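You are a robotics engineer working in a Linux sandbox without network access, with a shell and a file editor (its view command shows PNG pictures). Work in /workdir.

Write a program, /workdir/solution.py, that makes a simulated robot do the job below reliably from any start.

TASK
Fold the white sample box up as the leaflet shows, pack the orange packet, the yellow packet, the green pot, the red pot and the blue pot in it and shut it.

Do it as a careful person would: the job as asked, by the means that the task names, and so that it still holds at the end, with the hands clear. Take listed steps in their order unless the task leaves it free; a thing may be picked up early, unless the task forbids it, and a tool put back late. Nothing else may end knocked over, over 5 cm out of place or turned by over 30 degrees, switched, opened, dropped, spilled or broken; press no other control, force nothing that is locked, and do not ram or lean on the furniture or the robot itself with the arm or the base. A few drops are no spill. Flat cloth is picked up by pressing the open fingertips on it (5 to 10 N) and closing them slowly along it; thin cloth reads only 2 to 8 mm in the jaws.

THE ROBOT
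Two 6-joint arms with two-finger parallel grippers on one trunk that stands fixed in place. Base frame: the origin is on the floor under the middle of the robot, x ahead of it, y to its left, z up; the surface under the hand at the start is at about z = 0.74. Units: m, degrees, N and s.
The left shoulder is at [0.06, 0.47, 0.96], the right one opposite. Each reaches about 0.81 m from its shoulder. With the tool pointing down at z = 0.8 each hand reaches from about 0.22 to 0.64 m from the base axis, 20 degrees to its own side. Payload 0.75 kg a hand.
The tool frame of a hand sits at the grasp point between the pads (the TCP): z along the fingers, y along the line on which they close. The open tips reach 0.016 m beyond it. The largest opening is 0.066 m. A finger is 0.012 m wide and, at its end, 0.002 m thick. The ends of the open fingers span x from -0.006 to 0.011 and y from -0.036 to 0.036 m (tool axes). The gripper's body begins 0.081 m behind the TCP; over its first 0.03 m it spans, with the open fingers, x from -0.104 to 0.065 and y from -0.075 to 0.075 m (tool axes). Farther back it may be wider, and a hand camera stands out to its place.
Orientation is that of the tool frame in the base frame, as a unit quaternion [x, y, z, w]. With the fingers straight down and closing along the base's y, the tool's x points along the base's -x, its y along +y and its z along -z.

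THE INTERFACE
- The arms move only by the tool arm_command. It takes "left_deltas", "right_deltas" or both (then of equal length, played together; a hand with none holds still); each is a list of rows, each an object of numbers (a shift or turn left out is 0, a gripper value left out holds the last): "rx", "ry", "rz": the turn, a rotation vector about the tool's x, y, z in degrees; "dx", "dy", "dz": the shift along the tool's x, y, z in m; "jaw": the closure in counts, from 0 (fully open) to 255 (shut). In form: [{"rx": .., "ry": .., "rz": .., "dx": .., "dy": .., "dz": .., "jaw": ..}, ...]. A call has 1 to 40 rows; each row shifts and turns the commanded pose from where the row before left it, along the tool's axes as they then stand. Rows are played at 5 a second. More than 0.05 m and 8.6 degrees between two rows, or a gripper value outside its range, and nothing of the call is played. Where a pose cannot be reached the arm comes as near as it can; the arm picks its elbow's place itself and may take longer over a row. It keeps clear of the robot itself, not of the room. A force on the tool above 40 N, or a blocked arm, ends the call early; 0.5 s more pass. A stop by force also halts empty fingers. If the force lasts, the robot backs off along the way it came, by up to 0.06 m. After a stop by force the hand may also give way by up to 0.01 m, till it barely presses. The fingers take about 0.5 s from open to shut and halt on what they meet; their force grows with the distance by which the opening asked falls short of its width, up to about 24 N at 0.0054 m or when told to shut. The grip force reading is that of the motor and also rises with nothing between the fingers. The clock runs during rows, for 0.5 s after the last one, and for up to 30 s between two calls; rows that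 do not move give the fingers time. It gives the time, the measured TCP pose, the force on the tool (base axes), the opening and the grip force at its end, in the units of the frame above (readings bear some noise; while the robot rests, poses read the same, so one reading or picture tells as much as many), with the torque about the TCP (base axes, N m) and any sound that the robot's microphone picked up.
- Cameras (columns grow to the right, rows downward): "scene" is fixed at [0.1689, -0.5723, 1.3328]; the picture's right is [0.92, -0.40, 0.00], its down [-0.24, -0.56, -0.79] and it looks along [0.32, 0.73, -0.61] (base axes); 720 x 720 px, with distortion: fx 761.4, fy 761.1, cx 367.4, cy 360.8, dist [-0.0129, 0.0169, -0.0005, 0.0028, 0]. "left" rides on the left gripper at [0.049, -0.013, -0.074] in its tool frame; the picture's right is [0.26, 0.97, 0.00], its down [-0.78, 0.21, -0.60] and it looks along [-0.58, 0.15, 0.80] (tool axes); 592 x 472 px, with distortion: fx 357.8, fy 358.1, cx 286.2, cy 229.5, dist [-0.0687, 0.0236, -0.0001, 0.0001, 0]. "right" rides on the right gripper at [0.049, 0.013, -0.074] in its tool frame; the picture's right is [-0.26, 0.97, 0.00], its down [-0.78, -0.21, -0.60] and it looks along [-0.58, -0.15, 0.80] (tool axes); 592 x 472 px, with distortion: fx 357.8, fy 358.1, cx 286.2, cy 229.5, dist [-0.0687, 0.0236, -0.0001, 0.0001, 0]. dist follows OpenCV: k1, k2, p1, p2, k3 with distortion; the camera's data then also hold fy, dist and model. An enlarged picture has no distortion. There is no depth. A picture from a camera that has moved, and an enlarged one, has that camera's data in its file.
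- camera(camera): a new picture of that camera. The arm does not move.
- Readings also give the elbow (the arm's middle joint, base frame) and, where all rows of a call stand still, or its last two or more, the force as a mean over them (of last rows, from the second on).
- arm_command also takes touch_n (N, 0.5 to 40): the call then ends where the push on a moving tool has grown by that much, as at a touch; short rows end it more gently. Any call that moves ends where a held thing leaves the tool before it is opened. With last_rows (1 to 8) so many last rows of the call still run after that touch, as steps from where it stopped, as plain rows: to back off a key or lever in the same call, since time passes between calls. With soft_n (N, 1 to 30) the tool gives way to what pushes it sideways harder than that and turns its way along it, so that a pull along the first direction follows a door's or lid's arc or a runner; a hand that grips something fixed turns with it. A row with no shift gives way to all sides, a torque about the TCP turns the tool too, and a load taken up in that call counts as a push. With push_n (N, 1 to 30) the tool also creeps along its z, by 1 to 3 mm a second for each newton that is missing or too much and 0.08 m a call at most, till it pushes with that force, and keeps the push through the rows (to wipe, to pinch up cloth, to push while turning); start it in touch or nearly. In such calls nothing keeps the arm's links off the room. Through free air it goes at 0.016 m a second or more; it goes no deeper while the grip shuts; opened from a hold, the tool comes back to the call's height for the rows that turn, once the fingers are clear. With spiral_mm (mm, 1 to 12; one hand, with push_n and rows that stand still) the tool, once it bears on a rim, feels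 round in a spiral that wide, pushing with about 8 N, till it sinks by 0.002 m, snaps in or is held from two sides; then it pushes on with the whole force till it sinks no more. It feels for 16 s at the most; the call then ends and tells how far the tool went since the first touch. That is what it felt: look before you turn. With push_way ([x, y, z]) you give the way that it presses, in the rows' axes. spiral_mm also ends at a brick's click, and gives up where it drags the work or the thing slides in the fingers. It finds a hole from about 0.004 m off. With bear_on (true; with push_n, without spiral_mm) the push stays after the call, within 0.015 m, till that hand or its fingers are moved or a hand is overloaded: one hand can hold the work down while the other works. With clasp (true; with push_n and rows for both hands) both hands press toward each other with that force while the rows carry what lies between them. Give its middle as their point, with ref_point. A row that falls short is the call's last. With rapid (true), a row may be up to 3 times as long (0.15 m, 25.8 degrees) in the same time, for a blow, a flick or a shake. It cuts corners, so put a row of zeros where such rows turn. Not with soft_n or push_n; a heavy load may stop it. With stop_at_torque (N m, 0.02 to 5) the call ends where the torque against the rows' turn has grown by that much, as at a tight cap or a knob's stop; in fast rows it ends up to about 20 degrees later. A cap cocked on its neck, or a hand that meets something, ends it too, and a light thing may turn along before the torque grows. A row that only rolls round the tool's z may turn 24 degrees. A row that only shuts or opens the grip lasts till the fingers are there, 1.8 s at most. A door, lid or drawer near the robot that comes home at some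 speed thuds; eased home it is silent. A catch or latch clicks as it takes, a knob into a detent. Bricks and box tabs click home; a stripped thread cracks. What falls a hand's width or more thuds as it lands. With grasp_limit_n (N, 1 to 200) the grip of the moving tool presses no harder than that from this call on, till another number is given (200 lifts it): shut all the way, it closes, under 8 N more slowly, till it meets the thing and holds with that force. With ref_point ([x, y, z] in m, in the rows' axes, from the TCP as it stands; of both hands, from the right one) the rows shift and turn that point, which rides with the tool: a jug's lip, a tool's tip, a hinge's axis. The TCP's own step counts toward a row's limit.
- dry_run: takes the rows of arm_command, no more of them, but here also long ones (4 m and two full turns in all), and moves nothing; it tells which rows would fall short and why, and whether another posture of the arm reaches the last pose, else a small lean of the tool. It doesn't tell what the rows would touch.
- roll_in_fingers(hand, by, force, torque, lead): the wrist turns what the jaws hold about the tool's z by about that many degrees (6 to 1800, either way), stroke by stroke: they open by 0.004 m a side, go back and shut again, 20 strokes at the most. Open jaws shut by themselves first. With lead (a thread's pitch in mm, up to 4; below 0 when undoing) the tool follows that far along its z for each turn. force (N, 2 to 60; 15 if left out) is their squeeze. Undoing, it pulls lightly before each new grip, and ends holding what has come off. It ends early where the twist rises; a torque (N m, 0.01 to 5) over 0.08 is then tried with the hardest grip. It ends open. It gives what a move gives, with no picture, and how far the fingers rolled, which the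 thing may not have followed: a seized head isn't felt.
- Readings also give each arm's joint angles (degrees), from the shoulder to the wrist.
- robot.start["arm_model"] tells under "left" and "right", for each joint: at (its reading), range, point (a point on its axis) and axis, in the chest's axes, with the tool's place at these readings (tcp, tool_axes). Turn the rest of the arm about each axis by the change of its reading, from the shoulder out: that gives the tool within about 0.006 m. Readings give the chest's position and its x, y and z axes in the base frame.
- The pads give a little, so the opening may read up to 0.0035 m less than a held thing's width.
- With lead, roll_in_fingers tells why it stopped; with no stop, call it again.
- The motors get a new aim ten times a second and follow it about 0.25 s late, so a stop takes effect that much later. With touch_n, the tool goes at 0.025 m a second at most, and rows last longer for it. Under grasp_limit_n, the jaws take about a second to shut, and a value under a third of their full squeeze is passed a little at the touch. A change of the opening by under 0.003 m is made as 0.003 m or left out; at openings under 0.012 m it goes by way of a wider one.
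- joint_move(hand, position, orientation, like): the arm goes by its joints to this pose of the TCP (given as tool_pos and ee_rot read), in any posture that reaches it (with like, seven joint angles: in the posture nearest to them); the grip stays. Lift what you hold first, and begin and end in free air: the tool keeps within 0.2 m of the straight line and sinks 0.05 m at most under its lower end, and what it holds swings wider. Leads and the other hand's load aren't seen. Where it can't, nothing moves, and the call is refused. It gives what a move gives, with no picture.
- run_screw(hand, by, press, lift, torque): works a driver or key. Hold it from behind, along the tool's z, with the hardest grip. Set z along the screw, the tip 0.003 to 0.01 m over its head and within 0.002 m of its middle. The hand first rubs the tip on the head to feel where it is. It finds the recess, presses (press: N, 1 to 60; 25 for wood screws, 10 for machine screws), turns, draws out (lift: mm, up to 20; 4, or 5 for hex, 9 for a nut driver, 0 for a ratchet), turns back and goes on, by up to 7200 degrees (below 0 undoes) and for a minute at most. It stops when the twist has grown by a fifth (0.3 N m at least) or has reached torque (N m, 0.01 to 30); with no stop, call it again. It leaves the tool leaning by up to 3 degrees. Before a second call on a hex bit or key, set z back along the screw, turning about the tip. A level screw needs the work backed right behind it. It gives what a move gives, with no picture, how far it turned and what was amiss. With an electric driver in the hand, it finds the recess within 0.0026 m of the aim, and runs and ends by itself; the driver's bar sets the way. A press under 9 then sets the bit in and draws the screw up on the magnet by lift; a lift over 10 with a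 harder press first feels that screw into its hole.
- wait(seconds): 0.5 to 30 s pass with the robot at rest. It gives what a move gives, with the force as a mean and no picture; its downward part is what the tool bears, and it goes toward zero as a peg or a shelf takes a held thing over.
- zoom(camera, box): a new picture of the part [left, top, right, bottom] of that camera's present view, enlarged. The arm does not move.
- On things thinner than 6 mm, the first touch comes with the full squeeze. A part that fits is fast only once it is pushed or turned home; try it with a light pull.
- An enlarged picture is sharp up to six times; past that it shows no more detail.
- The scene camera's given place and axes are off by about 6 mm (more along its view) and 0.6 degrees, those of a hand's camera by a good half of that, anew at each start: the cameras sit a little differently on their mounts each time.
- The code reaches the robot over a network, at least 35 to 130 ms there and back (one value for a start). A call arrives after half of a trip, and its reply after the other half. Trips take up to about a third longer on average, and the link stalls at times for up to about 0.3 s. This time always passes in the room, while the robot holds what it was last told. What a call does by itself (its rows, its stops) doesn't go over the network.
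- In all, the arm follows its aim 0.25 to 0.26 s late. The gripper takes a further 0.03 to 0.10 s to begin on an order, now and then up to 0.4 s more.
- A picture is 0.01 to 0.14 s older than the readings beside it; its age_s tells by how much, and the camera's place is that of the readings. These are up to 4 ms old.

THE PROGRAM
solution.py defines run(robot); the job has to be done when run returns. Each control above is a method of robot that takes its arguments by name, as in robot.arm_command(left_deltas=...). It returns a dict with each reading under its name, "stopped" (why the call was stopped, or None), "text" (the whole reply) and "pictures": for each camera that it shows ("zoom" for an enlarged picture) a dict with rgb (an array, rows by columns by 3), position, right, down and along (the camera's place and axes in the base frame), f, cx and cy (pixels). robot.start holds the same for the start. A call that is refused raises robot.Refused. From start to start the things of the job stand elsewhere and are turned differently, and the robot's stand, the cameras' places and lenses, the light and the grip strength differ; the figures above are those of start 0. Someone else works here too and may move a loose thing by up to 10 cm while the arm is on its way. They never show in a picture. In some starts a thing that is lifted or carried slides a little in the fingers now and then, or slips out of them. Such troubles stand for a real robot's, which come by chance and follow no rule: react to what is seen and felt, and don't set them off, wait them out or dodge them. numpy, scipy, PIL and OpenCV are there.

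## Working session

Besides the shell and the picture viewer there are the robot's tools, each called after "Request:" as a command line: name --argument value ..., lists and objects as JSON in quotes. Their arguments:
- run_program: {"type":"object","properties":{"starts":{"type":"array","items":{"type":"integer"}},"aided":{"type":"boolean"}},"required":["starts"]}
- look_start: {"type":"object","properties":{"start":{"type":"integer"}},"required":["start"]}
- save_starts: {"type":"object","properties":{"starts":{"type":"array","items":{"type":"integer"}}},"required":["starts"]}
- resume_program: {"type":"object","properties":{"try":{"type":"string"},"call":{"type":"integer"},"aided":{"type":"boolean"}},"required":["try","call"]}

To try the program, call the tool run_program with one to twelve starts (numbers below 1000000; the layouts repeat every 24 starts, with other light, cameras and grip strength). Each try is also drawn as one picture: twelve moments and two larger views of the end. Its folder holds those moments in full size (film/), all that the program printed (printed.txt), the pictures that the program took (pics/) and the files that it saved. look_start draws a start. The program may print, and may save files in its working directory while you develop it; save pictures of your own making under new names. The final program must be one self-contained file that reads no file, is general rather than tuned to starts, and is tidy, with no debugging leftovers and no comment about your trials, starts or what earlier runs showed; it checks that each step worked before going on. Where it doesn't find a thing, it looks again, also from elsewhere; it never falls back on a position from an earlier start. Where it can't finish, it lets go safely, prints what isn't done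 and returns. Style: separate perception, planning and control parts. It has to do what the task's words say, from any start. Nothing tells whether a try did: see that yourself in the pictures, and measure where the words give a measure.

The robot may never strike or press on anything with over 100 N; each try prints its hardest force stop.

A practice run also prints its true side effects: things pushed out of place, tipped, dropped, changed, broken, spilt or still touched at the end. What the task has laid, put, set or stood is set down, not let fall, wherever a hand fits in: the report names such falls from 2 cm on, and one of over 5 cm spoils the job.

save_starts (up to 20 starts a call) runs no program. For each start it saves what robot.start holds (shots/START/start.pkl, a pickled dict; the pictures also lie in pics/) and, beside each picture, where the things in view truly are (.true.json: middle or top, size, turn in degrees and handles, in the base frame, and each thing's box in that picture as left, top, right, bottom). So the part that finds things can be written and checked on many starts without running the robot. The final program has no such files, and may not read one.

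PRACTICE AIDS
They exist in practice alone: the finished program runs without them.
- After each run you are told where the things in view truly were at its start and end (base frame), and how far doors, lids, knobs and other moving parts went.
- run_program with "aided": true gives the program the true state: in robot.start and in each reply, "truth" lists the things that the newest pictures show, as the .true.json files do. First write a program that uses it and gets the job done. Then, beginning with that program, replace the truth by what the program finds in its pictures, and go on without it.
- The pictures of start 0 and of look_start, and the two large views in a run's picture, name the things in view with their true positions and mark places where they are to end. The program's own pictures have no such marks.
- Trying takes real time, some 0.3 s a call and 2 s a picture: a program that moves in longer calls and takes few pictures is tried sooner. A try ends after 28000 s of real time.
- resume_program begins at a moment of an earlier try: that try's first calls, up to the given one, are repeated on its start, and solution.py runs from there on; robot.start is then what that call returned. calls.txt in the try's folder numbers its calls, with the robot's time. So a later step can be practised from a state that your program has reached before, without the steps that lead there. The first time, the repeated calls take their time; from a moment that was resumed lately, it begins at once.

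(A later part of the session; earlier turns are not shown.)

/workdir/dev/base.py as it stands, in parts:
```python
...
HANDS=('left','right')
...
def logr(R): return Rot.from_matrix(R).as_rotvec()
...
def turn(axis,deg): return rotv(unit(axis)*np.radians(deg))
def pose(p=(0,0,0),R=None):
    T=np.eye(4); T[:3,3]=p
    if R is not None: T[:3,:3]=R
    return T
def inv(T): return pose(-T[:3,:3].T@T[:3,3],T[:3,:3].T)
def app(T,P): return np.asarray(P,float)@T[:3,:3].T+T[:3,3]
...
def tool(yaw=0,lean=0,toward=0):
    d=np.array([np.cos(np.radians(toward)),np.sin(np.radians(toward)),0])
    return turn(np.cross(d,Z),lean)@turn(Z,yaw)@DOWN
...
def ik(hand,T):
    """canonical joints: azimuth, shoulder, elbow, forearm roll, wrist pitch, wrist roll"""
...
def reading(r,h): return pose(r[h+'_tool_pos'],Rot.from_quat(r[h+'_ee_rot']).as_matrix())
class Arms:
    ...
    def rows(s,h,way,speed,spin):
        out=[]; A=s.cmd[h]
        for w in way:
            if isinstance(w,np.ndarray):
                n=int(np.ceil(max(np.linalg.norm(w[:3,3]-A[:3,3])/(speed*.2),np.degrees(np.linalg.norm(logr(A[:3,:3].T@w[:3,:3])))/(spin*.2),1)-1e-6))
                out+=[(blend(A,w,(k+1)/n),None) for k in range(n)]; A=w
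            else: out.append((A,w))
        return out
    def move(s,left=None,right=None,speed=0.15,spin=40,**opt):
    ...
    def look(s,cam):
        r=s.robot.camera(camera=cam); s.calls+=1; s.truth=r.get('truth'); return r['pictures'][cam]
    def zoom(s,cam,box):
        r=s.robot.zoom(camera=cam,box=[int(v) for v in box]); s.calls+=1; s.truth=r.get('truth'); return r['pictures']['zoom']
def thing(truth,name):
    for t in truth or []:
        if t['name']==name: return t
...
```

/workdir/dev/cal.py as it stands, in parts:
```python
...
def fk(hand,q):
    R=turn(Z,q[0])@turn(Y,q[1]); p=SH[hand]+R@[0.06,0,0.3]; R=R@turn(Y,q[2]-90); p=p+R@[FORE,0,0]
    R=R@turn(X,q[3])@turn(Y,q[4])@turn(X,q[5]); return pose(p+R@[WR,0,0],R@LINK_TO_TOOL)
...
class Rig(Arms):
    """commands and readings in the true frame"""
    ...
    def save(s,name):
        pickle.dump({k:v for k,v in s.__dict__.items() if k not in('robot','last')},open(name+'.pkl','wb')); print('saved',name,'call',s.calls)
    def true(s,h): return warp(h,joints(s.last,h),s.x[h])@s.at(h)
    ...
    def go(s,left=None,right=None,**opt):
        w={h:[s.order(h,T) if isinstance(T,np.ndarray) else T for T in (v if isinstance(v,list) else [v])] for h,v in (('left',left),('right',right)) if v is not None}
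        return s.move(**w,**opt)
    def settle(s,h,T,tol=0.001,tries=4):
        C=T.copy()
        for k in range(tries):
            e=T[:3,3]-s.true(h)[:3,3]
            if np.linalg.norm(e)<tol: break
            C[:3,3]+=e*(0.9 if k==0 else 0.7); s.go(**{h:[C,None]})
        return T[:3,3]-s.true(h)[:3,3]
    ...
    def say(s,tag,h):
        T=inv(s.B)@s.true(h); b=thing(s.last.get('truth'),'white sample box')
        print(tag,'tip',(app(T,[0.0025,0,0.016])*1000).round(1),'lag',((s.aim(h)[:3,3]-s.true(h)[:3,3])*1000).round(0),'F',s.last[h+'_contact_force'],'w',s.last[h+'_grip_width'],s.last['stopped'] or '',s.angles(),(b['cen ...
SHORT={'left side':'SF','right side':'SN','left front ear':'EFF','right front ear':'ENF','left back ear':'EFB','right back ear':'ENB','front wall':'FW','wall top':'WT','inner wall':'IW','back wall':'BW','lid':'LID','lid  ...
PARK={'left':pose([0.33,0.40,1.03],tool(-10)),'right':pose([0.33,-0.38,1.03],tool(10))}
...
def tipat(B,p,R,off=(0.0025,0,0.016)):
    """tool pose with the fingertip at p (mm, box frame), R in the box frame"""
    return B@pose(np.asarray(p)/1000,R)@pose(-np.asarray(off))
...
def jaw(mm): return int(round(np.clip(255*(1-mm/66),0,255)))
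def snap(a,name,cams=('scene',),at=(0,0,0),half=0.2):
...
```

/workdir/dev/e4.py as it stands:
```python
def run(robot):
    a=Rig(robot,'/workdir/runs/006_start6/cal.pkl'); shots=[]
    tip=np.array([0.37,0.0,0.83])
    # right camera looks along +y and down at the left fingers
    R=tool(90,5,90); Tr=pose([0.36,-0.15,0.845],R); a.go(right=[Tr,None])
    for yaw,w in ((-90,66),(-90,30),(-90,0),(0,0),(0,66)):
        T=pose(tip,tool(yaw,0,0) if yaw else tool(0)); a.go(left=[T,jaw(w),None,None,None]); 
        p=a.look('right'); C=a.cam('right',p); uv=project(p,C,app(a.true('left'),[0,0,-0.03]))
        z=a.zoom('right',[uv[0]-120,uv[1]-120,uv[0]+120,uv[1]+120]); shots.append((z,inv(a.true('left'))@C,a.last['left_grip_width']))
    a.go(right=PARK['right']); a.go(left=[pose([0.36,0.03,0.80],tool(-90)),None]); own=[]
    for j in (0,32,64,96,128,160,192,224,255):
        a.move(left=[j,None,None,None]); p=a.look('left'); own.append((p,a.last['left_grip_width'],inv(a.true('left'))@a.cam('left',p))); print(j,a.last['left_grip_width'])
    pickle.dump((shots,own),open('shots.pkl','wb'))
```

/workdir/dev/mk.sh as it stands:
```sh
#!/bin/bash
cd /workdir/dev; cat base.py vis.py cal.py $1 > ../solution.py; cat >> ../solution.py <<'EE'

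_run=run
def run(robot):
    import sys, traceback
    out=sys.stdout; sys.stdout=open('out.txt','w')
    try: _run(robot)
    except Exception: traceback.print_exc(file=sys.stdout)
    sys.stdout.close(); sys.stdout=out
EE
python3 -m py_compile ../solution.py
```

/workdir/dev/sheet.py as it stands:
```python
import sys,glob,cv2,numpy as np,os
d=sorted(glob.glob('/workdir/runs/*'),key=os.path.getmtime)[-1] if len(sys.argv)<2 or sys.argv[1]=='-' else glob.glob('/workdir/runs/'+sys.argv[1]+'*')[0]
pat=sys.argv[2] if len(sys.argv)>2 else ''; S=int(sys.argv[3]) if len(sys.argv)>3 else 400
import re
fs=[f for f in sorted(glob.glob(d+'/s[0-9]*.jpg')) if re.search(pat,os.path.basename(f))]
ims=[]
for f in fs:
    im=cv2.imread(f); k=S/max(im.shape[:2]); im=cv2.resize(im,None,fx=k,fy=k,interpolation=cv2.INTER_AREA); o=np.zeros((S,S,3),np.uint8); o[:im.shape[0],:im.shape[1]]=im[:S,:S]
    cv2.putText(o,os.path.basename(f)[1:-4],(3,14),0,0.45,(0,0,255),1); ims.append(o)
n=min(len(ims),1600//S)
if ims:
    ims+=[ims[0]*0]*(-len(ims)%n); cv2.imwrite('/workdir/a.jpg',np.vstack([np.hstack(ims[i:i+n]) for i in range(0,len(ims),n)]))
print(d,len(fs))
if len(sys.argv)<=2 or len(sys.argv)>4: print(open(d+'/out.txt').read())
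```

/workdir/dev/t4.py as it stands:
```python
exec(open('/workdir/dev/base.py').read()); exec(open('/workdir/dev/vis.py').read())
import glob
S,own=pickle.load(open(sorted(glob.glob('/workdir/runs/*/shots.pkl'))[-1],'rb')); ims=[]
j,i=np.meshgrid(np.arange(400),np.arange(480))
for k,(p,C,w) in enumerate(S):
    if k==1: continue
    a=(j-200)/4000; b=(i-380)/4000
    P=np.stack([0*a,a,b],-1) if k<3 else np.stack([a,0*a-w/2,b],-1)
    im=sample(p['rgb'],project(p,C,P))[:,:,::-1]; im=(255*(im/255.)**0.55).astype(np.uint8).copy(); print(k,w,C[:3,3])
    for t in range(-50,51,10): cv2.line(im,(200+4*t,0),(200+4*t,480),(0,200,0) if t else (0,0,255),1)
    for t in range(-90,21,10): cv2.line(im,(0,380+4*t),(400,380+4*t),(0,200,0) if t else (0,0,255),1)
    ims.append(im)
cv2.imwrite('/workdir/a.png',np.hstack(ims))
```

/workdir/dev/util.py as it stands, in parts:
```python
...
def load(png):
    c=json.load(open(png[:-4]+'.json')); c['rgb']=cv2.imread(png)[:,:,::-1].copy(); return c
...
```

View /workdir/a.png

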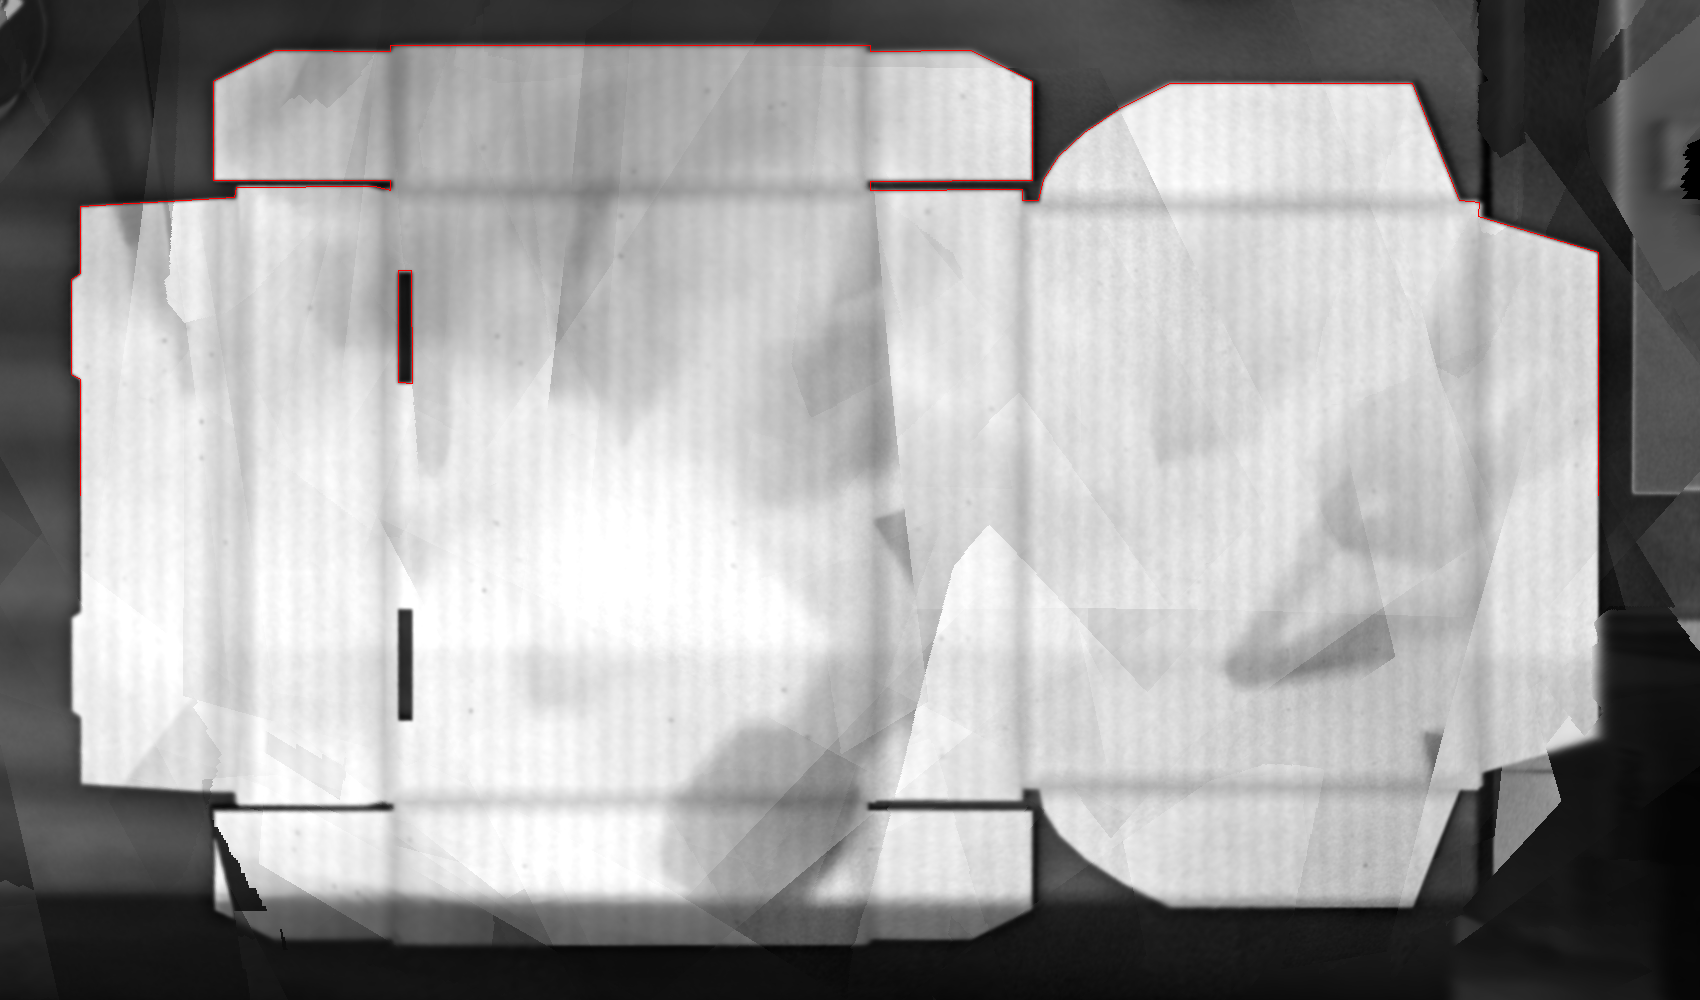

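```bash
cd /workdir; sed -i 's/R=tool(90,5,90); Tr=pose(\[0.36,-0.15,0.845\],R)/R=tool(90,45,90); Tr=pose([0.37,-0.10,0.835],R)/' dev/e4.py
python3 - <<'E'
s=open('/workdir/dev/base.py').read()
s=s.replace("box=[int(v) for v in box])","box=[int(v) for v in np.clip(box,0,720 if cam=='scene' else [592,472,592,472])])")
open('/workdir/dev/base.py','w').write(s)
E
dev/mk.sh e4.py; rm -f a.png a.jpg
```

```text
(no output)
```

Request:
resume_program --try "006_start6" --call 31

```text
start 6: the program ran to its end; ended at 85 s after 36 calls; force stops 0; side effects: none; picture: runs/009_start6/film.png
truly, at the start (base frame, m): white sample box middle [0.389, 0.011, 0.741], turned -177.0 degrees; orange packet middle [0.598, -0.048, 0.75], turned -99.0 degrees; white sample box inside top [0.389, 0.01, 0.743], turned -177.0 degrees; yellow packet middle [0.607, -0.196, 0.75], turned -97.0 degrees; green pot middle [0.554, 0.194, 0.75], turned -89.0 degrees; red pot middle [0.6, 0.108, 0.75], turned -102.0 degrees; blue pot middle [0.596, 0.031, 0.75], turned -80.0 degrees; white sample box wall top middle [0.382, 0.144, 0.741], turned to -0.0 degrees (shut 90.0, open 0.0); white sample box inner wall middle [0.38, 0.171, 0.741], turned to 0.0 degrees (shut 90.0, open 0.0); white sample box front wall middle [0.383, 0.117, 0.741], turned to -0.0 degrees (shut 90.0, open 0.0); white sample box right front ear middle [0.258, 0.112, 0.741], turned to -0.0 degrees (shut 90.0, open 0.0); white sample box back wall middle [0.395, -0.094, 0.741], turned to -0.0 degrees (shut 90.0, open 0.0); white sample box right back ear middle [0.27, -0.101, 0.741], turned to 0.0 degrees (shut 90.0, open 0.0); white sample box lid middle [0.401, -0.195, 0.741], turned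 to 0.0 degrees (shut 90.0, open 0.0); white sample box right lid wing middle [0.286, -0.204, 0.741], turned to 0.0 degrees (shut 90.0, open 0.0); white sample box right side middle [0.264, 0.004, 0.741], turned to 0.0 degrees (shut 90.0, open 0.0)
truly, at the end (base frame, m): white sample box middle [0.389, 0.011, 0.741], turned -177.0 degrees; orange packet middle [0.598, -0.048, 0.75], turned -99.0 degrees; yellow packet middle [0.607, -0.196, 0.75], turned -97.0 degrees; green pot middle [0.554, 0.194, 0.75], turned -89.0 degrees; red pot middle [0.6, 0.108, 0.75], turned -102.0 degrees; blue pot middle [0.596, 0.031, 0.75], turned -80.0 degrees; white sample box front wall middle [0.383, 0.117, 0.741], turned to -0.0 degrees (shut 90.0, open 0.0); white sample box right side middle [0.264, 0.004, 0.741], turned to 0.0 degrees (shut 90.0, open 0.0); white sample box wall top middle [0.382, 0.144, 0.741], turned to -0.0 degrees (shut 90.0, open 0.0); white sample box right front ear middle [0.258, 0.112, 0.741], turned to -0.0 degrees (shut 90.0, open 0.0); white sample box back wall middle [0.395, -0.094, 0.741], turned to -0.0 degrees (shut 90.0, open 0.0); white sample box inner wall middle [0.38, 0.171, 0.741], turned to 0.0 degrees (shut 90.0, open 0.0); white sample box right back ear middle [0.27, -0.101, 0.741], turned to 0.0 degrees (shut 90.0, open 0.0); white sample box left side middle [0.515, 0.018, 0.741], turned to 0.0 degrees (shut 90.0, open 0.0); white sample box left front ear middle [0.508, 0.126, 0.741], turned to -0.0 degrees (shut 90.0, open 0.0); white sample box lid middle [0.401, -0.195, 0.741], turned to 0.0 degrees (shut 90.0, open 0.0)
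truly, parts that move: white sample box wall top turns from 90 (shut) to 0 (open) degrees: -0 at the start, -0 to -0 on the way, -0 at the end; white sample box inner wall turns from 90 (shut) to 0 (open) degrees: 0 at the start, 0 to 0 on the way, 0 at the end; white sample box front wall turns from 90 (shut) to 0 (open) degrees: -0 at the start, -0 to -0 on the way, -0 at the end; white sample box right front ear turns from 90 (shut) to 0 (open) degrees: -0 at the start, -0 to -0 on the way, -0 at the end; white sample box back wall turns from 90 (shut) to 0 (open) degrees: -0 at the start, -0 to -0 on the way, -0 at the end; white sample box right back ear turns from 90 (shut) to 0 (open) degrees: 0 at the start, 0 to 0 on the way, 0 at the end; white sample box lid turns from 90 (shut) to 0 (open) degrees: 0 at the start, 0 to 0 on the way, 0 at the end; white sample box right lid wing turns from 90 (shut) to 0 (open) degrees: 0 at the start, 0 to 0 on the way, 0 at the end
```

```bash
cd /workdir; cat runs/009*/out.txt; python3 dev/t4.py
```

```text
0 0.066
32 0.0579
64 0.0489
96 0.0411
128 0.033
160 0.0249
192 0.0159
224 0.0081
255 0.0
0 0.066 [-0.18746893 -0.0153838  -0.028171  ]
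2 0.0 [-0.18636486 -0.01536755 -0.02829854]
3 0.0 [ 0.0133454  -0.18755216 -0.02945289]
4 0.066 [ 0.01357468 -0.18678569 -0.02727701]
```

View /workdir/a.png

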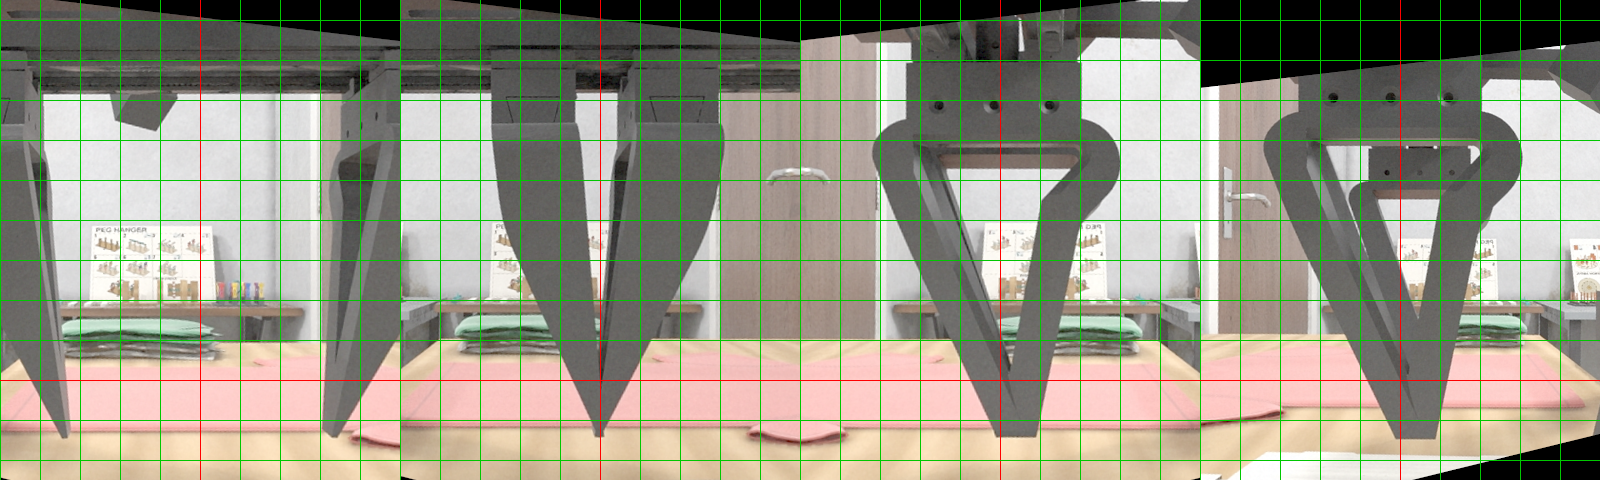

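```bash
cd /workdir; sed -i 's/0\.0025,0,0\.016/0.004,0,0.016/g' dev/cal.py; cat > dev/e3.py <<'E'
def run(robot):
    a=Rig(robot,'/workdir/runs/006_start6/cal.pkl'); h='left'; a.look('scene')
    def P(u,z,roll,w): return tipat(a.B,[u,0,z],turn(Y,roll)@tool(-90),(0.004,w/2000,0.016))
    for lim in (4,8):
        T=P(-87,15,-2.6,66); a.go(left=[P(-87,60,0,66),0,T,None]); a.settle(h,T); a.say('hover',h)
        a.go(left=[P(-87,-10,-2.6,66),None],speed=0.05); a.say('down',h); a.look(h)
        a.go(left=[jaw(50),None,None,None,None,None],grasp_limit_n=lim); a.say('close',h); print(a.last['left_grasp_force'])
        w=a.last['left_grip_width']*1000; ub=app(inv(a.B)@a.true(h),[0.004,w/2000,0.016])[0]*1000
        for roll in (0,3,6,12,20,30,40):
            a.go(left=[P(ub,-10,roll,w),None],spin=15); a.say('roll%d'%roll,h); print('   ',a.last['left_grasp_force'])
            if roll in (6,30): snap(a,'r%d'%roll,('left',))
        a.go(left=[0,None,None]); a.say('open',h)
        a.go(left=[P(-80,60,40,66),None]); a.say('away',h)
        a.last=robot.wait(seconds=5); a.calls+=1; a.say('5s',h)
        if thing(a.last['truth'],'white sample box right side')['now']>8: break
    a.save('end')
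E
dev/mk.sh e3.py
```

```text
(no output)
```

Request:
resume_program --try "006_start6" --call 31 --aided true

```text
start 6: the program ran to its end; ended at 111 s after 41 calls; force stops 0; side effects: none; picture: runs/010_start6/film.png
truly, at the start (base frame, m): white sample box middle [0.389, 0.011, 0.741], turned -177.0 degrees; orange packet middle [0.598, -0.048, 0.75], turned -99.0 degrees; white sample box inside top [0.389, 0.01, 0.743], turned -177.0 degrees; yellow packet middle [0.607, -0.196, 0.75], turned -97.0 degrees; green pot middle [0.554, 0.194, 0.75], turned -89.0 degrees; red pot middle [0.6, 0.108, 0.75], turned -102.0 degrees; blue pot middle [0.596, 0.031, 0.75], turned -80.0 degrees; white sample box wall top middle [0.382, 0.144, 0.741], turned to -0.0 degrees (shut 90.0, open 0.0); white sample box inner wall middle [0.38, 0.171, 0.741], turned to 0.0 degrees (shut 90.0, open 0.0); white sample box front wall middle [0.383, 0.117, 0.741], turned to -0.0 degrees (shut 90.0, open 0.0); white sample box right front ear middle [0.258, 0.112, 0.741], turned to -0.0 degrees (shut 90.0, open 0.0); white sample box back wall middle [0.395, -0.094, 0.741], turned to -0.0 degrees (shut 90.0, open 0.0); white sample box right back ear middle [0.27, -0.101, 0.741], turned to 0.0 degrees (shut 90.0, open 0.0); white sample box lid middle [0.401, -0.195, 0.741], turned to 0.0 degrees (shut 90.0, open 0.0); white sample box right lid wing middle [0.286, -0.204, 0.741], turned to 0.0 degrees (shut 90.0, open 0.0); white sample box right side middle [0.264, 0.004, 0.741], turned to 0.0 degrees (shut 90.0, open 0.0)
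truly, at the end (base frame, m): white sample box middle [0.392, 0.009, 0.742], turned -176.0 degrees; yellow packet middle [0.607, -0.196, 0.75], turned -97.0 degrees; green pot middle [0.554, 0.194, 0.75], turned -89.0 degrees; red pot middle [0.6, 0.108, 0.75], turned -102.0 degrees; white sample box right side middle [0.267, -0.001, 0.742], turned to 0.2 degrees (shut 90.0, open 0.0); white sample box right front ear middle [0.259, 0.106, 0.742], turned to 0.1 degrees (shut 90.0, open 0.0); white sample box right back ear middle [0.275, -0.106, 0.742], turned to 0.1 degrees (shut 90.0, open 0.0); white sample box front wall middle [0.384, 0.114, 0.742], turned to 0.1 degrees (shut 90.0, open 0.0); white sample box back wall middle [0.4, -0.097, 0.742], turned to -0.0 degrees (shut 90.0, open 0.0); white sample box wall top middle [0.382, 0.141, 0.742], turned to -0.0 degrees (shut 90.0, open 0.0); white sample box inner wall middle [0.38, 0.168, 0.742], turned to -0.0 degrees (shut 90.0, open 0.0); white sample box right lid wing middle [0.293, -0.209, 0.742], turned to 0.0 degrees (shut 90.0, open 0.0); white sample box left side middle [0.518, 0.018, 0.742], turned to 0.0 degrees (shut 90.0, open 0.0); white sample box lid middle [0.408, -0.197, 0.741], turned to 0.0 degrees (shut 90.0, open 0.0); white sample box left front ear middle [0.509, 0.125, 0.742], turned to 0.1 degrees (shut 90.0, open 0.0); upright grey clip middle [0.425, -0.41, 0.753], turned -90.0 degrees
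truly, parts that move: white sample box wall top turns from 90 (shut) to 0 (open) degrees: -0 at the start, -0 to -0 on the way, -0 at the end; white sample box inner wall turns from 90 (shut) to 0 (open) degrees: 0 at the start, 0 to 0 on the way, -0 at the end; white sample box front wall turns from 90 (shut) to 0 (open) degrees: -0 at the start, -0 to 0.1 on the way, 0.1 at the end; white sample box right front ear turns from 90 (shut) to 0 (open) degrees: -0 at the start, -0 to 0.1 on the way, 0.1 at the end; white sample box back wall turns from 90 (shut) to 0 (open) degrees: -0 at the start, -0 to -0 on the way, -0 at the end; white sample box right back ear turns from 90 (shut) to 0 (open) degrees: 0 at the start, 0 to 0.1 on the way, 0.1 at the end; white sample box lid turns from 90 (shut) to 0 (open) degrees: 0 at the start, 0 to 0 on the way, 0 at the end; white sample box right lid wing turns from 90 (shut) to 0 (open) degrees: 0 at the start, 0 to 0 on the way, 0 at the end
```

```bash
cd /workdir; python3 dev/sheet.py
```

```text
/workdir/runs/010_start6 4
hover tip [-121.8    2.3    9.2] lag [-2. -1.  2.] F [-1.3, 1.3, 0.5] w 0.066   ([0.389, 0.011, 0.741], -177.0, 0)
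down tip [-121.2    0.5    1. ] lag [  1.  -0. -12.] F [-8.0, 17.6, 20.8] w 0.066   ([0.389, 0.011, 0.741], -177.0, 0)
close tip [-122.     0.1    0.9] lag [  2.   0. -12.] F [-7.1, 17.2, 21.7] w 0.0639   ([0.389, 0.011, 0.741], -177.0, 0)
3.3
roll0 tip [-119.    -4.     1.8] lag [ -3.   4. -12.] F [-4.4, 8.9, 13.5] w 0.0582   ([0.39, 0.01, 0.741], -176.0, 0)
    6.4
roll3 tip [-115.3   -4.2    3.2] lag [ -7.   4. -12.] F [0.2, 1.1, 13.0] w 0.0501   ([0.389, 0.01, 0.741], -176.0, 0)
    0.1
roll6 tip [-115.1   -4.4    4.7] lag [ -7.   4. -11.] F [-1.0, 4.8, 12.7] w 0.0501   ([0.389, 0.01, 0.741], -176.0, 0)
    0.1
roll12 tip [-114.9   -4.     7.6] lag [ -6.   3. -11.] F [-2.2, 4.6, 10.1] w 0.0501   ([0.389, 0.01, 0.741], -176.0, 0)
    0.3
roll20 tip [-114.1   -3.9   11.1] lag [ -6.   3. -10.] F [-2.3, 2.0, 7.3] w 0.0501   ([0.389, 0.01, 0.741], -176.0, 0)
    0.0
roll30 tip [-112.4   -3.6   15.7] lag [ -5.   3. -10.] F [-1.6, 2.4, 7.0] w 0.0498   ([0.389, 0.01, 0.741], -176.0, 0)
    0.1
roll40 tip [-109.6   -3.6   19.6] lag [-5.  3. -9.] F [-3.2, 5.3, 7.1] w 0.0498   ([0.389, 0.01, 0.741], -176.0, 0)
    0.0
open tip [-113.8   -4.9   24.1] lag [ -1.   5. -14.] F [0.3, 0.7, 14.7] w 0.0639   ([0.39, 0.009, 0.741], -176.0, 0)
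away tip [-108.7    3.6   67.7] lag [ 4. -3. 14.] F [-0.2, -1.0, -2.7] w 0.0657   ([0.39, 0.011, 0.742], -177.0, 0)
5s tip [-107.8    2.7   69.9] lag [ 3. -2. 11.] F [2.0, -0.7, -2.5] w 0.0657   ([0.39, 0.011, 0.742], -177.0, 0)
hover tip [-120.8    0.3   12. ] lag [-3.  1. -1.] F [-0.5, 1.6, 0.5] w 0.0657   ([0.39, 0.011, 0.742], -177.0, 0)
down tip [-120.8    0.6    1. ] lag [  1.  -0. -12.] F [-7.1, 17.6, 24.0] w 0.066   ([0.39, 0.011, 0.742], -177.0, 0)
close tip [-121.3   -4.3    0.8] lag [  1.   4. -12.] F [-3.8, 7.7, 17.7] w 0.0525   ([0.39, 0.008, 0.741], -176.0, 0)
7.0
roll0 tip [-121.1   -5.3    1.9] lag [ -0.   5. -12.] F [-4.0, 7.3, 15.4] w 0.0522  SN=2 ([0.391, 0.008, 0.741], -175.0, 0)
    6.3
roll3 tip [-120.8   -5.3    3.7] lag [ -1.   5. -12.] F [-3.0, 4.7, 15.1] w 0.0522  SN=6 ([0.391, 0.008, 0.741], -175.0, 0)
    5.6
roll6 tip [-120.8   -5.4    4.9] lag [ -0.   5. -12.] F [-3.7, 6.8, 13.6] w 0.0522  SN=9 ([0.391, 0.008, 0.741], -175.0, 0)
    5.3
roll12 tip [-119.6   -5.4    7.8] lag [ -1.   5. -12.] F [-4.1, 4.8, 11.9] w 0.0501   ([0.391, 0.008, 0.741], -175.0, 0)
    0.1
roll20 tip [-118.5   -5.6   11.4] lag [ -1.   5. -13.] F [-2.9, 3.7, 11.9] w 0.0498   ([0.391, 0.008, 0.741], -175.0, 0)
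    0.1
roll30 tip [-116.4   -5.6   15.7] lag [ -2.   5. -13.] F [-3.9, 4.6, 11.9] w 0.0498   ([0.391, 0.008, 0.741], -175.0, 0)
    0.0
roll40 tip [-113.5   -5.5   19.7] lag [ -2.   5. -13.] F [-4.1, 4.1, 11.1] w 0.0495   ([0.391, 0.008, 0.741], -175.0, 0)
    0.1
open tip [-117.6   -6.6   24. ] lag [  2.   7. -17.] F [-2.2, 3.2, 17.6] w 0.0636   ([0.392, 0.007, 0.741], -175.0, 0)
away tip [-106.9    5.7   66.4] lag [ 2. -5. 15.] F [-0.4, 0.1, -3.0] w 0.0657   ([0.392, 0.009, 0.742], -176.0, 0)
5s tip [-106.3    5.2   68.9] lag [ 1. -5. 12.] F [-0.6, -0.6, -1.5] w 0.0657   ([0.392, 0.009, 0.742], -176.0, 0)
saved end call 72
```

```bash
cd /workdir; cat > dev/e5.py <<'E'
def run(robot):
    a=Rig(robot,'/workdir/runs/006_start6/cal.pkl'); log=[]
    def rec(tag):
        log.append((tag,{h:a.cmd[h].copy() for h in HANDS},{k:v for k,v in a.last.items() if k not in('truth','text')}))
    q0={h:ik(h,pose([0.36,0.22*s,0.88],tool(-50*s,15,-50*s)))[0] for h,s in (('left',1),('right',-1))}
    a.move(left=[fk('left',q0['left']),255],right=[fk('right',q0['right']),255])
    for j in range(6):
        for d,sp in ((5,40),(-5,40),(5,4),(-5,4)):
            w={}
            for h in HANDS:
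                q=q0[h].copy(); q[j]+=(d/2 if j<3 else d*1.5); w[h]=fk(h,q)
            a.move(**w,spin=sp*(1 if j<3 else 3),speed=1e-2*sp); rec((j,d,sp,0))
            for k in (1,2):
                a.last=robot.wait(seconds=0.5*k*k); rec((j,d,sp,k))
    # press on the card
    for h,v,s in (('left',40,1),('right',-150,-1)):
        for R in (tool(-50*s,15,-50*s),tool(-90*s,30,-10*s),tool(0,30,-100*s)):
            a.go(**{h:[tipat(a.B,[0,v,60],R),tipat(a.B,[0,v,10],R)]})
            for z in (-5,-10,-15): a.go(**{h:[tipat(a.B,[0,v,z],R),None,None,None]}); rec((h,z))
            a.go(**{h:[tipat(a.B,[0,v,60],R)]})
        a.go(**{h:PARK[h]})
    pickle.dump(log,open('log.pkl','wb'))
E
dev/mk.sh e5.py; cat > dev/t5.py <<'E'
for f in ('base','vis','cal'): exec(open(f'/workdir/dev/{f}.py').read())
import glob
L=pickle.load(open(sorted(glob.glob('/workdir/runs/*/log.pkl'))[-1],'rb'))
def jac(h,q):
    T=fk(h,q); return np.column_stack([np.r_[(D:=fk(h,q+1e-3*e))[:3,3]-T[:3,3],logr(D[:3,:3]@T[:3,:3].T)]/np.radians(1e-3) for e in np.eye(6)])
for h in HANDS:
    E=[];TT=[]
    for tag,c,r in L:
        q=ik(h,reading(r,h))[0]; e=ik(h,c[h])[0]-q; J=jac(h,q); E.append(e); TT.append(-J.T@np.r_[r.get(h+'_mean force',r[h+'_contact_force']),r[h+'_wrist_torque']])
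    E=np.array(E);TT=np.array(TT)
    for j in range(6):
        k=np.polyfit(np.radians(E[:,j]),TT[:,j],1); print(h,j,'kp',k.round(2),'res',np.std(TT[:,j]-np.polyval(k,np.radians(E[:,j]))).round(2),'lag',E[12*j:12*j+12,j].round(2))
    print(np.column_stack([E,TT])[-18:][(2,5,8) if h=='left' else (11,14,17),:].round(2))
E
```

```text
(no output)
```

Request:
resume_program --try "006_start6" --call 31

```text
start 6: the program ran to its end; ended at 115 s after 41 calls; force stops 0; side effects: none; picture: runs/011_start6/film.png
truly, at the start (base frame, m): white sample box middle [0.389, 0.011, 0.741], turned -177.0 degrees; orange packet middle [0.598, -0.048, 0.75], turned -99.0 degrees; white sample box inside top [0.389, 0.01, 0.743], turned -177.0 degrees; yellow packet middle [0.607, -0.196, 0.75], turned -97.0 degrees; green pot middle [0.554, 0.194, 0.75], turned -89.0 degrees; red pot middle [0.6, 0.108, 0.75], turned -102.0 degrees; blue pot middle [0.596, 0.031, 0.75], turned -80.0 degrees; white sample box wall top middle [0.382, 0.144, 0.741], turned to -0.0 degrees (shut 90.0, open 0.0); white sample box inner wall middle [0.38, 0.171, 0.741], turned to 0.0 degrees (shut 90.0, open 0.0); white sample box front wall middle [0.383, 0.117, 0.741], turned to -0.0 degrees (shut 90.0, open 0.0); white sample box right front ear middle [0.258, 0.112, 0.741], turned to -0.0 degrees (shut 90.0, open 0.0); white sample box back wall middle [0.395, -0.094, 0.741], turned to -0.0 degrees (shut 90.0, open 0.0); white sample box right back ear middle [0.27, -0.101, 0.741], turned to 0.0 degrees (shut 90.0, open 0.0); white sample box lid middle [0.401, -0.195, 0.741], turned to 0.0 degrees (shut 90.0, open 0.0); white sample box right lid wing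 middle [0.286, -0.204, 0.741], turned to 0.0 degrees (shut 90.0, open 0.0); white sample box right side middle [0.264, 0.004, 0.741], turned to 0.0 degrees (shut 90.0, open 0.0)
truly, at the end (base frame, m): white sample box middle [0.389, 0.011, 0.741], turned -177.0 degrees; orange packet middle [0.598, -0.048, 0.75], turned -99.0 degrees; white sample box inside top [0.389, 0.01, 0.743], turned -177.0 degrees; yellow packet middle [0.607, -0.196, 0.75], turned -97.0 degrees; green pot middle [0.554, 0.194, 0.75], turned -89.0 degrees; red pot middle [0.6, 0.108, 0.75], turned -102.0 degrees; blue pot middle [0.596, 0.031, 0.75], turned -80.0 degrees; white sample box lid middle [0.401, -0.195, 0.741], turned to 0.0 degrees (shut 90.0, open 0.0); white sample box inner wall middle [0.38, 0.171, 0.741], turned to 0.0 degrees (shut 90.0, open 0.0); white sample box right lid wing middle [0.286, -0.204, 0.741], turned to 0.0 degrees (shut 90.0, open 0.0); white sample box wall top middle [0.382, 0.144, 0.741], turned to -0.0 degrees (shut 90.0, open 0.0); white sample box lid flap middle [0.406, -0.29, 0.741], turned to 0.0 degrees (shut 90.0, open 0.0); white sample box front wall middle [0.383, 0.117, 0.741], turned to -0.0 degrees (shut 90.0, open 0.0); white sample box back wall middle [0.395, -0.094, 0.741], turned to -0.0 degrees (shut 90.0, open 0.0); white sample box right back ear middle [0.27, -0.101, 0.741], turned to 0.0 degrees (shut 90.0, open 0.0); white sample box right front ear middle [0.258, 0.112, 0.741], turned to -0.0 degrees (shut 90.0, open 0.0)
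truly, parts that move: white sample box wall top turns from 90 (shut) to 0 (open) degrees: -0 at the start, -0 to -0 on the way, -0 at the end; white sample box inner wall turns from 90 (shut) to 0 (open) degrees: 0 at the start, 0 to 0 on the way, 0 at the end; white sample box front wall turns from 90 (shut) to 0 (open) degrees: -0 at the start, -0 to -0 on the way, -0 at the end; white sample box right front ear turns from 90 (shut) to 0 (open) degrees: -0 at the start, -0 to -0 on the way, -0 at the end; white sample box back wall turns from 90 (shut) to 0 (open) degrees: -0 at the start, -0 to -0 on the way, -0 at the end; white sample box right back ear turns from 90 (shut) to 0 (open) degrees: 0 at the start, 0 to 0 on the way, 0 at the end; white sample box lid turns from 90 (shut) to 0 (open) degrees: 0 at the start, 0 to 0 on the way, 0 at the end; white sample box right lid wing turns from 90 (shut) to 0 (open) degrees: 0 at the start, 0 to 0 on the way, 0 at the end
```

```bash
cd /workdir; cat runs/011*/out.txt; python3 dev/t5.py
```

```text
Traceback (most recent call last):
  File "solution.py", line 240, in run
    try: _run(robot)
         ~~~~^^^^^^^
  File "solution.py", line 224, in run
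    a.move(**w,spin=sp*(1 if j<3 else 3),speed=1e-2*sp); rec((j,d,sp,0))
    ~~~~~~^^^^^^^^^^^^^^^^^^^^^^^^^^^^^^^^^^^^^^^^^^^^^
  File "solution.py", line 63, in move
    s.last=s.robot.arm_command(**args,**opt); s.calls+=1
           ~~~~~~~~~~~~~~~~~~~^^^^^^^^^^^^^^
Refused: row 1 steps farther than a row can; nothing movedTraceback (most recent call last):
  File "/workdir/dev/t5.py", line 9, in <module>
    q=ik(h,reading(r,h))[0]; e=ik(h,c[h])[0]-q; J=jac(h,q); E.append(e); TT.append(-J.T@np.r_[r.get(h+'_mean force',r[h+'_contact_force']),r[h+'_wrist_torque']])
           ~~~~~~~^^^^^
  File "<string>", line 36, in reading
TypeError: string indices must be integers, not 'str'
```

```bash
cd /workdir; python3 - <<'E'
s=open('/workdir/dev/base.py').read()
s=s.replace("out=[]; A=s.cmd[h]","out=[]; A=s.cmd[h]; speed=min(speed,0.24); spin=min(spin,42)")
open('/workdir/dev/base.py','w').write(s)
E
dev/mk.sh e5.py
```

```text
(no output)
```

Request:
resume_program --try "006_start6" --call 31

```text
start 6: the program ran to its end; ended at 225 s after 105 calls; force stops 0; side effects: none; picture: runs/012_start6/film.png
truly, at the start (base frame, m): white sample box middle [0.389, 0.011, 0.741], turned -177.0 degrees; orange packet middle [0.598, -0.048, 0.75], turned -99.0 degrees; white sample box inside top [0.389, 0.01, 0.743], turned -177.0 degrees; yellow packet middle [0.607, -0.196, 0.75], turned -97.0 degrees; green pot middle [0.554, 0.194, 0.75], turned -89.0 degrees; red pot middle [0.6, 0.108, 0.75], turned -102.0 degrees; blue pot middle [0.596, 0.031, 0.75], turned -80.0 degrees; white sample box wall top middle [0.382, 0.144, 0.741], turned to -0.0 degrees (shut 90.0, open 0.0); white sample box inner wall middle [0.38, 0.171, 0.741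], turned to 0.0 degrees (shut 90.0, open 0.0); white sample box front wall middle [0.383, 0.117, 0.741], turned to -0.0 degrees (shut 90.0, open 0.0); white sample box right front ear middle [0.258, 0.112, 0.741], turned to -0.0 degrees (shut 90.0, open 0.0); white sample box back wall middle [0.395, -0.094, 0.741], turned to -0.0 degrees (shut 90.0, open 0.0); white sample box right back ear middle [0.27, -0.101, 0.741], turned to 0.0 degrees (shut 90.0, open 0.0); white sample box lid middle [0.401, -0.195, 0.741], turned to 0.0 degrees (shut 90.0, open 0.0); white sample box right lid wing middle [0.286, -0.204, 0.741], turned to 0.0 degrees (shut 90.0, open 0.0); white sample box right side middle [0.264, 0.004, 0.741], turned to 0.0 degrees (shut 90.0, open 0.0)
truly, at the end (base frame, m): white sample box middle [0.403, 0.015, 0.742], turned -177.0 degrees; orange packet middle [0.598, -0.048, 0.75], turned -99.0 degrees; yellow packet middle [0.607, -0.196, 0.75], turned -97.0 degrees; green pot middle [0.554, 0.194, 0.75], turned -89.0 degrees; red pot middle [0.6, 0.108, 0.75], turned -102.0 degrees; blue pot middle [0.596, 0.031, 0.75], turned -80.0 degrees; upright grey clip middle [0.425, -0.41, 0.753], turned -90.0 degrees; upright grey clip middle [0.425, -0.446, 0.753], turned -90.0 degrees; upright grey clip middle [0.425, -0.482, 0.753], turned -90.0 degrees; white sample box lid flap middle [0.419, -0.287, 0.742], turned to 0.0 degrees (shut 90.0, open 0.0); upright grey clip middle [0.425, -0.518, 0.753], turned -90.0 degrees; white sample box right lid wing middle [0.299, -0.2, 0.742], turned to 0.1 degrees (shut 90.0, open 0.0); small red t-shirt middle [0.476, 0.505, 0.742], its own corners (two of the hem, then the upper outer ends) [[0.244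, 0.339, 0.742], [0.244, 0.672, 0.742], [0.591, 0.758, 0.743], [0.591, 0.253, 0.743]], the middle of its top edge [0.679, 0.505, 0.742], 100% lying open; white sample box lid middle [0.414, -0.191, 0.741], turned to 0.0 degrees (shut 90.0, open 0.0); white sample box inner wall middle [0.395, 0.175, 0.742], turned to -0.0 degrees (shut 90.0, open 0.0); white sample box wall top middle [0.396, 0.148, 0.742], turned to -0.0 degrees (shut 90.0, open 0.0)
truly, parts that move: white sample box wall top turns from 90 (shut) to 0 (open) degrees: -0 at the start, -0 to -0 on the way, -0 at the end; white sample box inner wall turns from 90 (shut) to 0 (open) degrees: 0 at the start, 0 to 0 on the way, -0 at the end; white sample box front wall turns from 90 (shut) to 0 (open) degrees: -0 at the start, -0 to -0 on the way, 0 at the end; white sample box right front ear turns from 90 (shut) to 0 (open) degrees: -0 at the start, -0 to -0 on the way, -0 at the end; white sample box back wall turns from 90 (shut) to 0 (open) degrees: -0 at the start, -0 to -0 on the way, -0 at the end; white sample box right back ear turns from 90 (shut) to 0 (open) degrees: 0 at the start, 0 to 0 on the way, 0 at the end; white sample box lid turns from 90 (shut) to 0 (open) degrees: 0 at the start, 0 to 0 on the way, 0 at the end; white sample box right lid wing turns from 90 (shut) to 0 (open) degrees: 0 at the start, 0 to 0.1 on the way, 0.1 at the end
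```

```bash
cd /workdir; cat runs/012*/out.txt; python3 dev/t5.py
```

```text
left 0 kp [ 0.6  -0.01] res 0.12 lag [-0.45 -0.46 -0.45 -0.48 -0.48 -0.48  0.23  0.21  0.18 -0.24 -0.22 -0.2 ]
left 1 kp [197.71  -0.08] res 0.77 lag [ 0.61  0.6   0.57 -0.33 -0.3  -0.21  0.5   0.48  0.42 -0.46 -0.44 -0.4 ]
left 2 kp [36.23  0.  ] res 0.61 lag [ 0.41  0.27  0.33  0.12  0.21  0.36  0.82  0.78  0.68 -0.28 -0.16 -0.15]
left 3 kp [ 0.53 -0.  ] res 0.1 lag [ 0.56  0.29  0.33 -0.74 -0.41 -0.4   0.58  0.4   0.41 -0.17 -0.19 -0.19]
left 4 kp [45.06  0.18] res 0.42 lag [-0.09 -0.27 -0.17 -0.82 -0.72 -0.72 -0.21 -0.34 -0.32 -0.55 -0.53 -0.49]
left 5 kp [ 0.28 -0.  ] res 0.02 lag [ 0.2   0.11  0.05 -0.04 -0.04 -0.05  0.43  0.43  0.66  0.04  0.04  0.04]
[[ 0.34  2.13  0.06 -0.28 -1.1   0.37  0.13  8.18  1.41  0.04 -1.25  0.01]
 [ 0.17  1.85  0.09 -0.78 -0.93 -0.64  0.11  8.45  1.38 -0.48 -1.82 -0.03]
 [-0.04  1.77  0.55 -0.4  -1.07  0.86 -0.01  8.12  1.52  0.43 -1.61 -0.04]]
right 0 kp [-14.22   0.01] res 0.14 lag [ 0.1   0.1   0.1   0.27  0.26  0.27 -0.1  -0.1  -0.06 -0.26 -0.21 -0.17]
right 1 kp [189.46  -0.56] res 1.04 lag [ 0.65  0.55  0.51 -0.53 -0.48 -0.37  0.7   0.68  0.61 -0.87 -0.8  -0.77]
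right 2 kp [56.57  0.17] res 0.53 lag [ 0.51  0.3   0.26 -0.49 -0.24 -0.26  0.28  0.23  0.11 -0.61 -0.43 -0.39]
right 3 kp [6.42 0.01] res 0.08 lag [-0.25 -0.21 -0.24 -1.26 -0.38 -0.38  0.35  0.35  0.35 -0.37 -0.37 -0.22]
right 4 kp [51.87 -0.07] res 0.43 lag [ 0.44  0.39  0.4  -0.94 -0.71 -0.73  0.5   0.47  0.39 -0.45 -0.27 -0.29]
right 5 kp [ 1.27 -0.01] res 0.03 lag [ 0.3   0.35  0.29 -0.01 -0.01  0.06  0.8   0.82  0.83 -0.02 -0.   -0.2 ]
[[ 0.1   2.45  0.06 -0.63 -0.92  0.84 -0.23  9.15  0.82 -0.08 -1.57 -0.01]
 [ 0.03  2.4  -0.2   0.65 -0.56  0.24  0.28  8.92  1.1   0.28 -1.79  0.03]
 [-0.13  1.98  0.34 -0.51 -1.36 -0.6  -0.07  8.45  0.93 -0.51 -2.49  0.02]]
```

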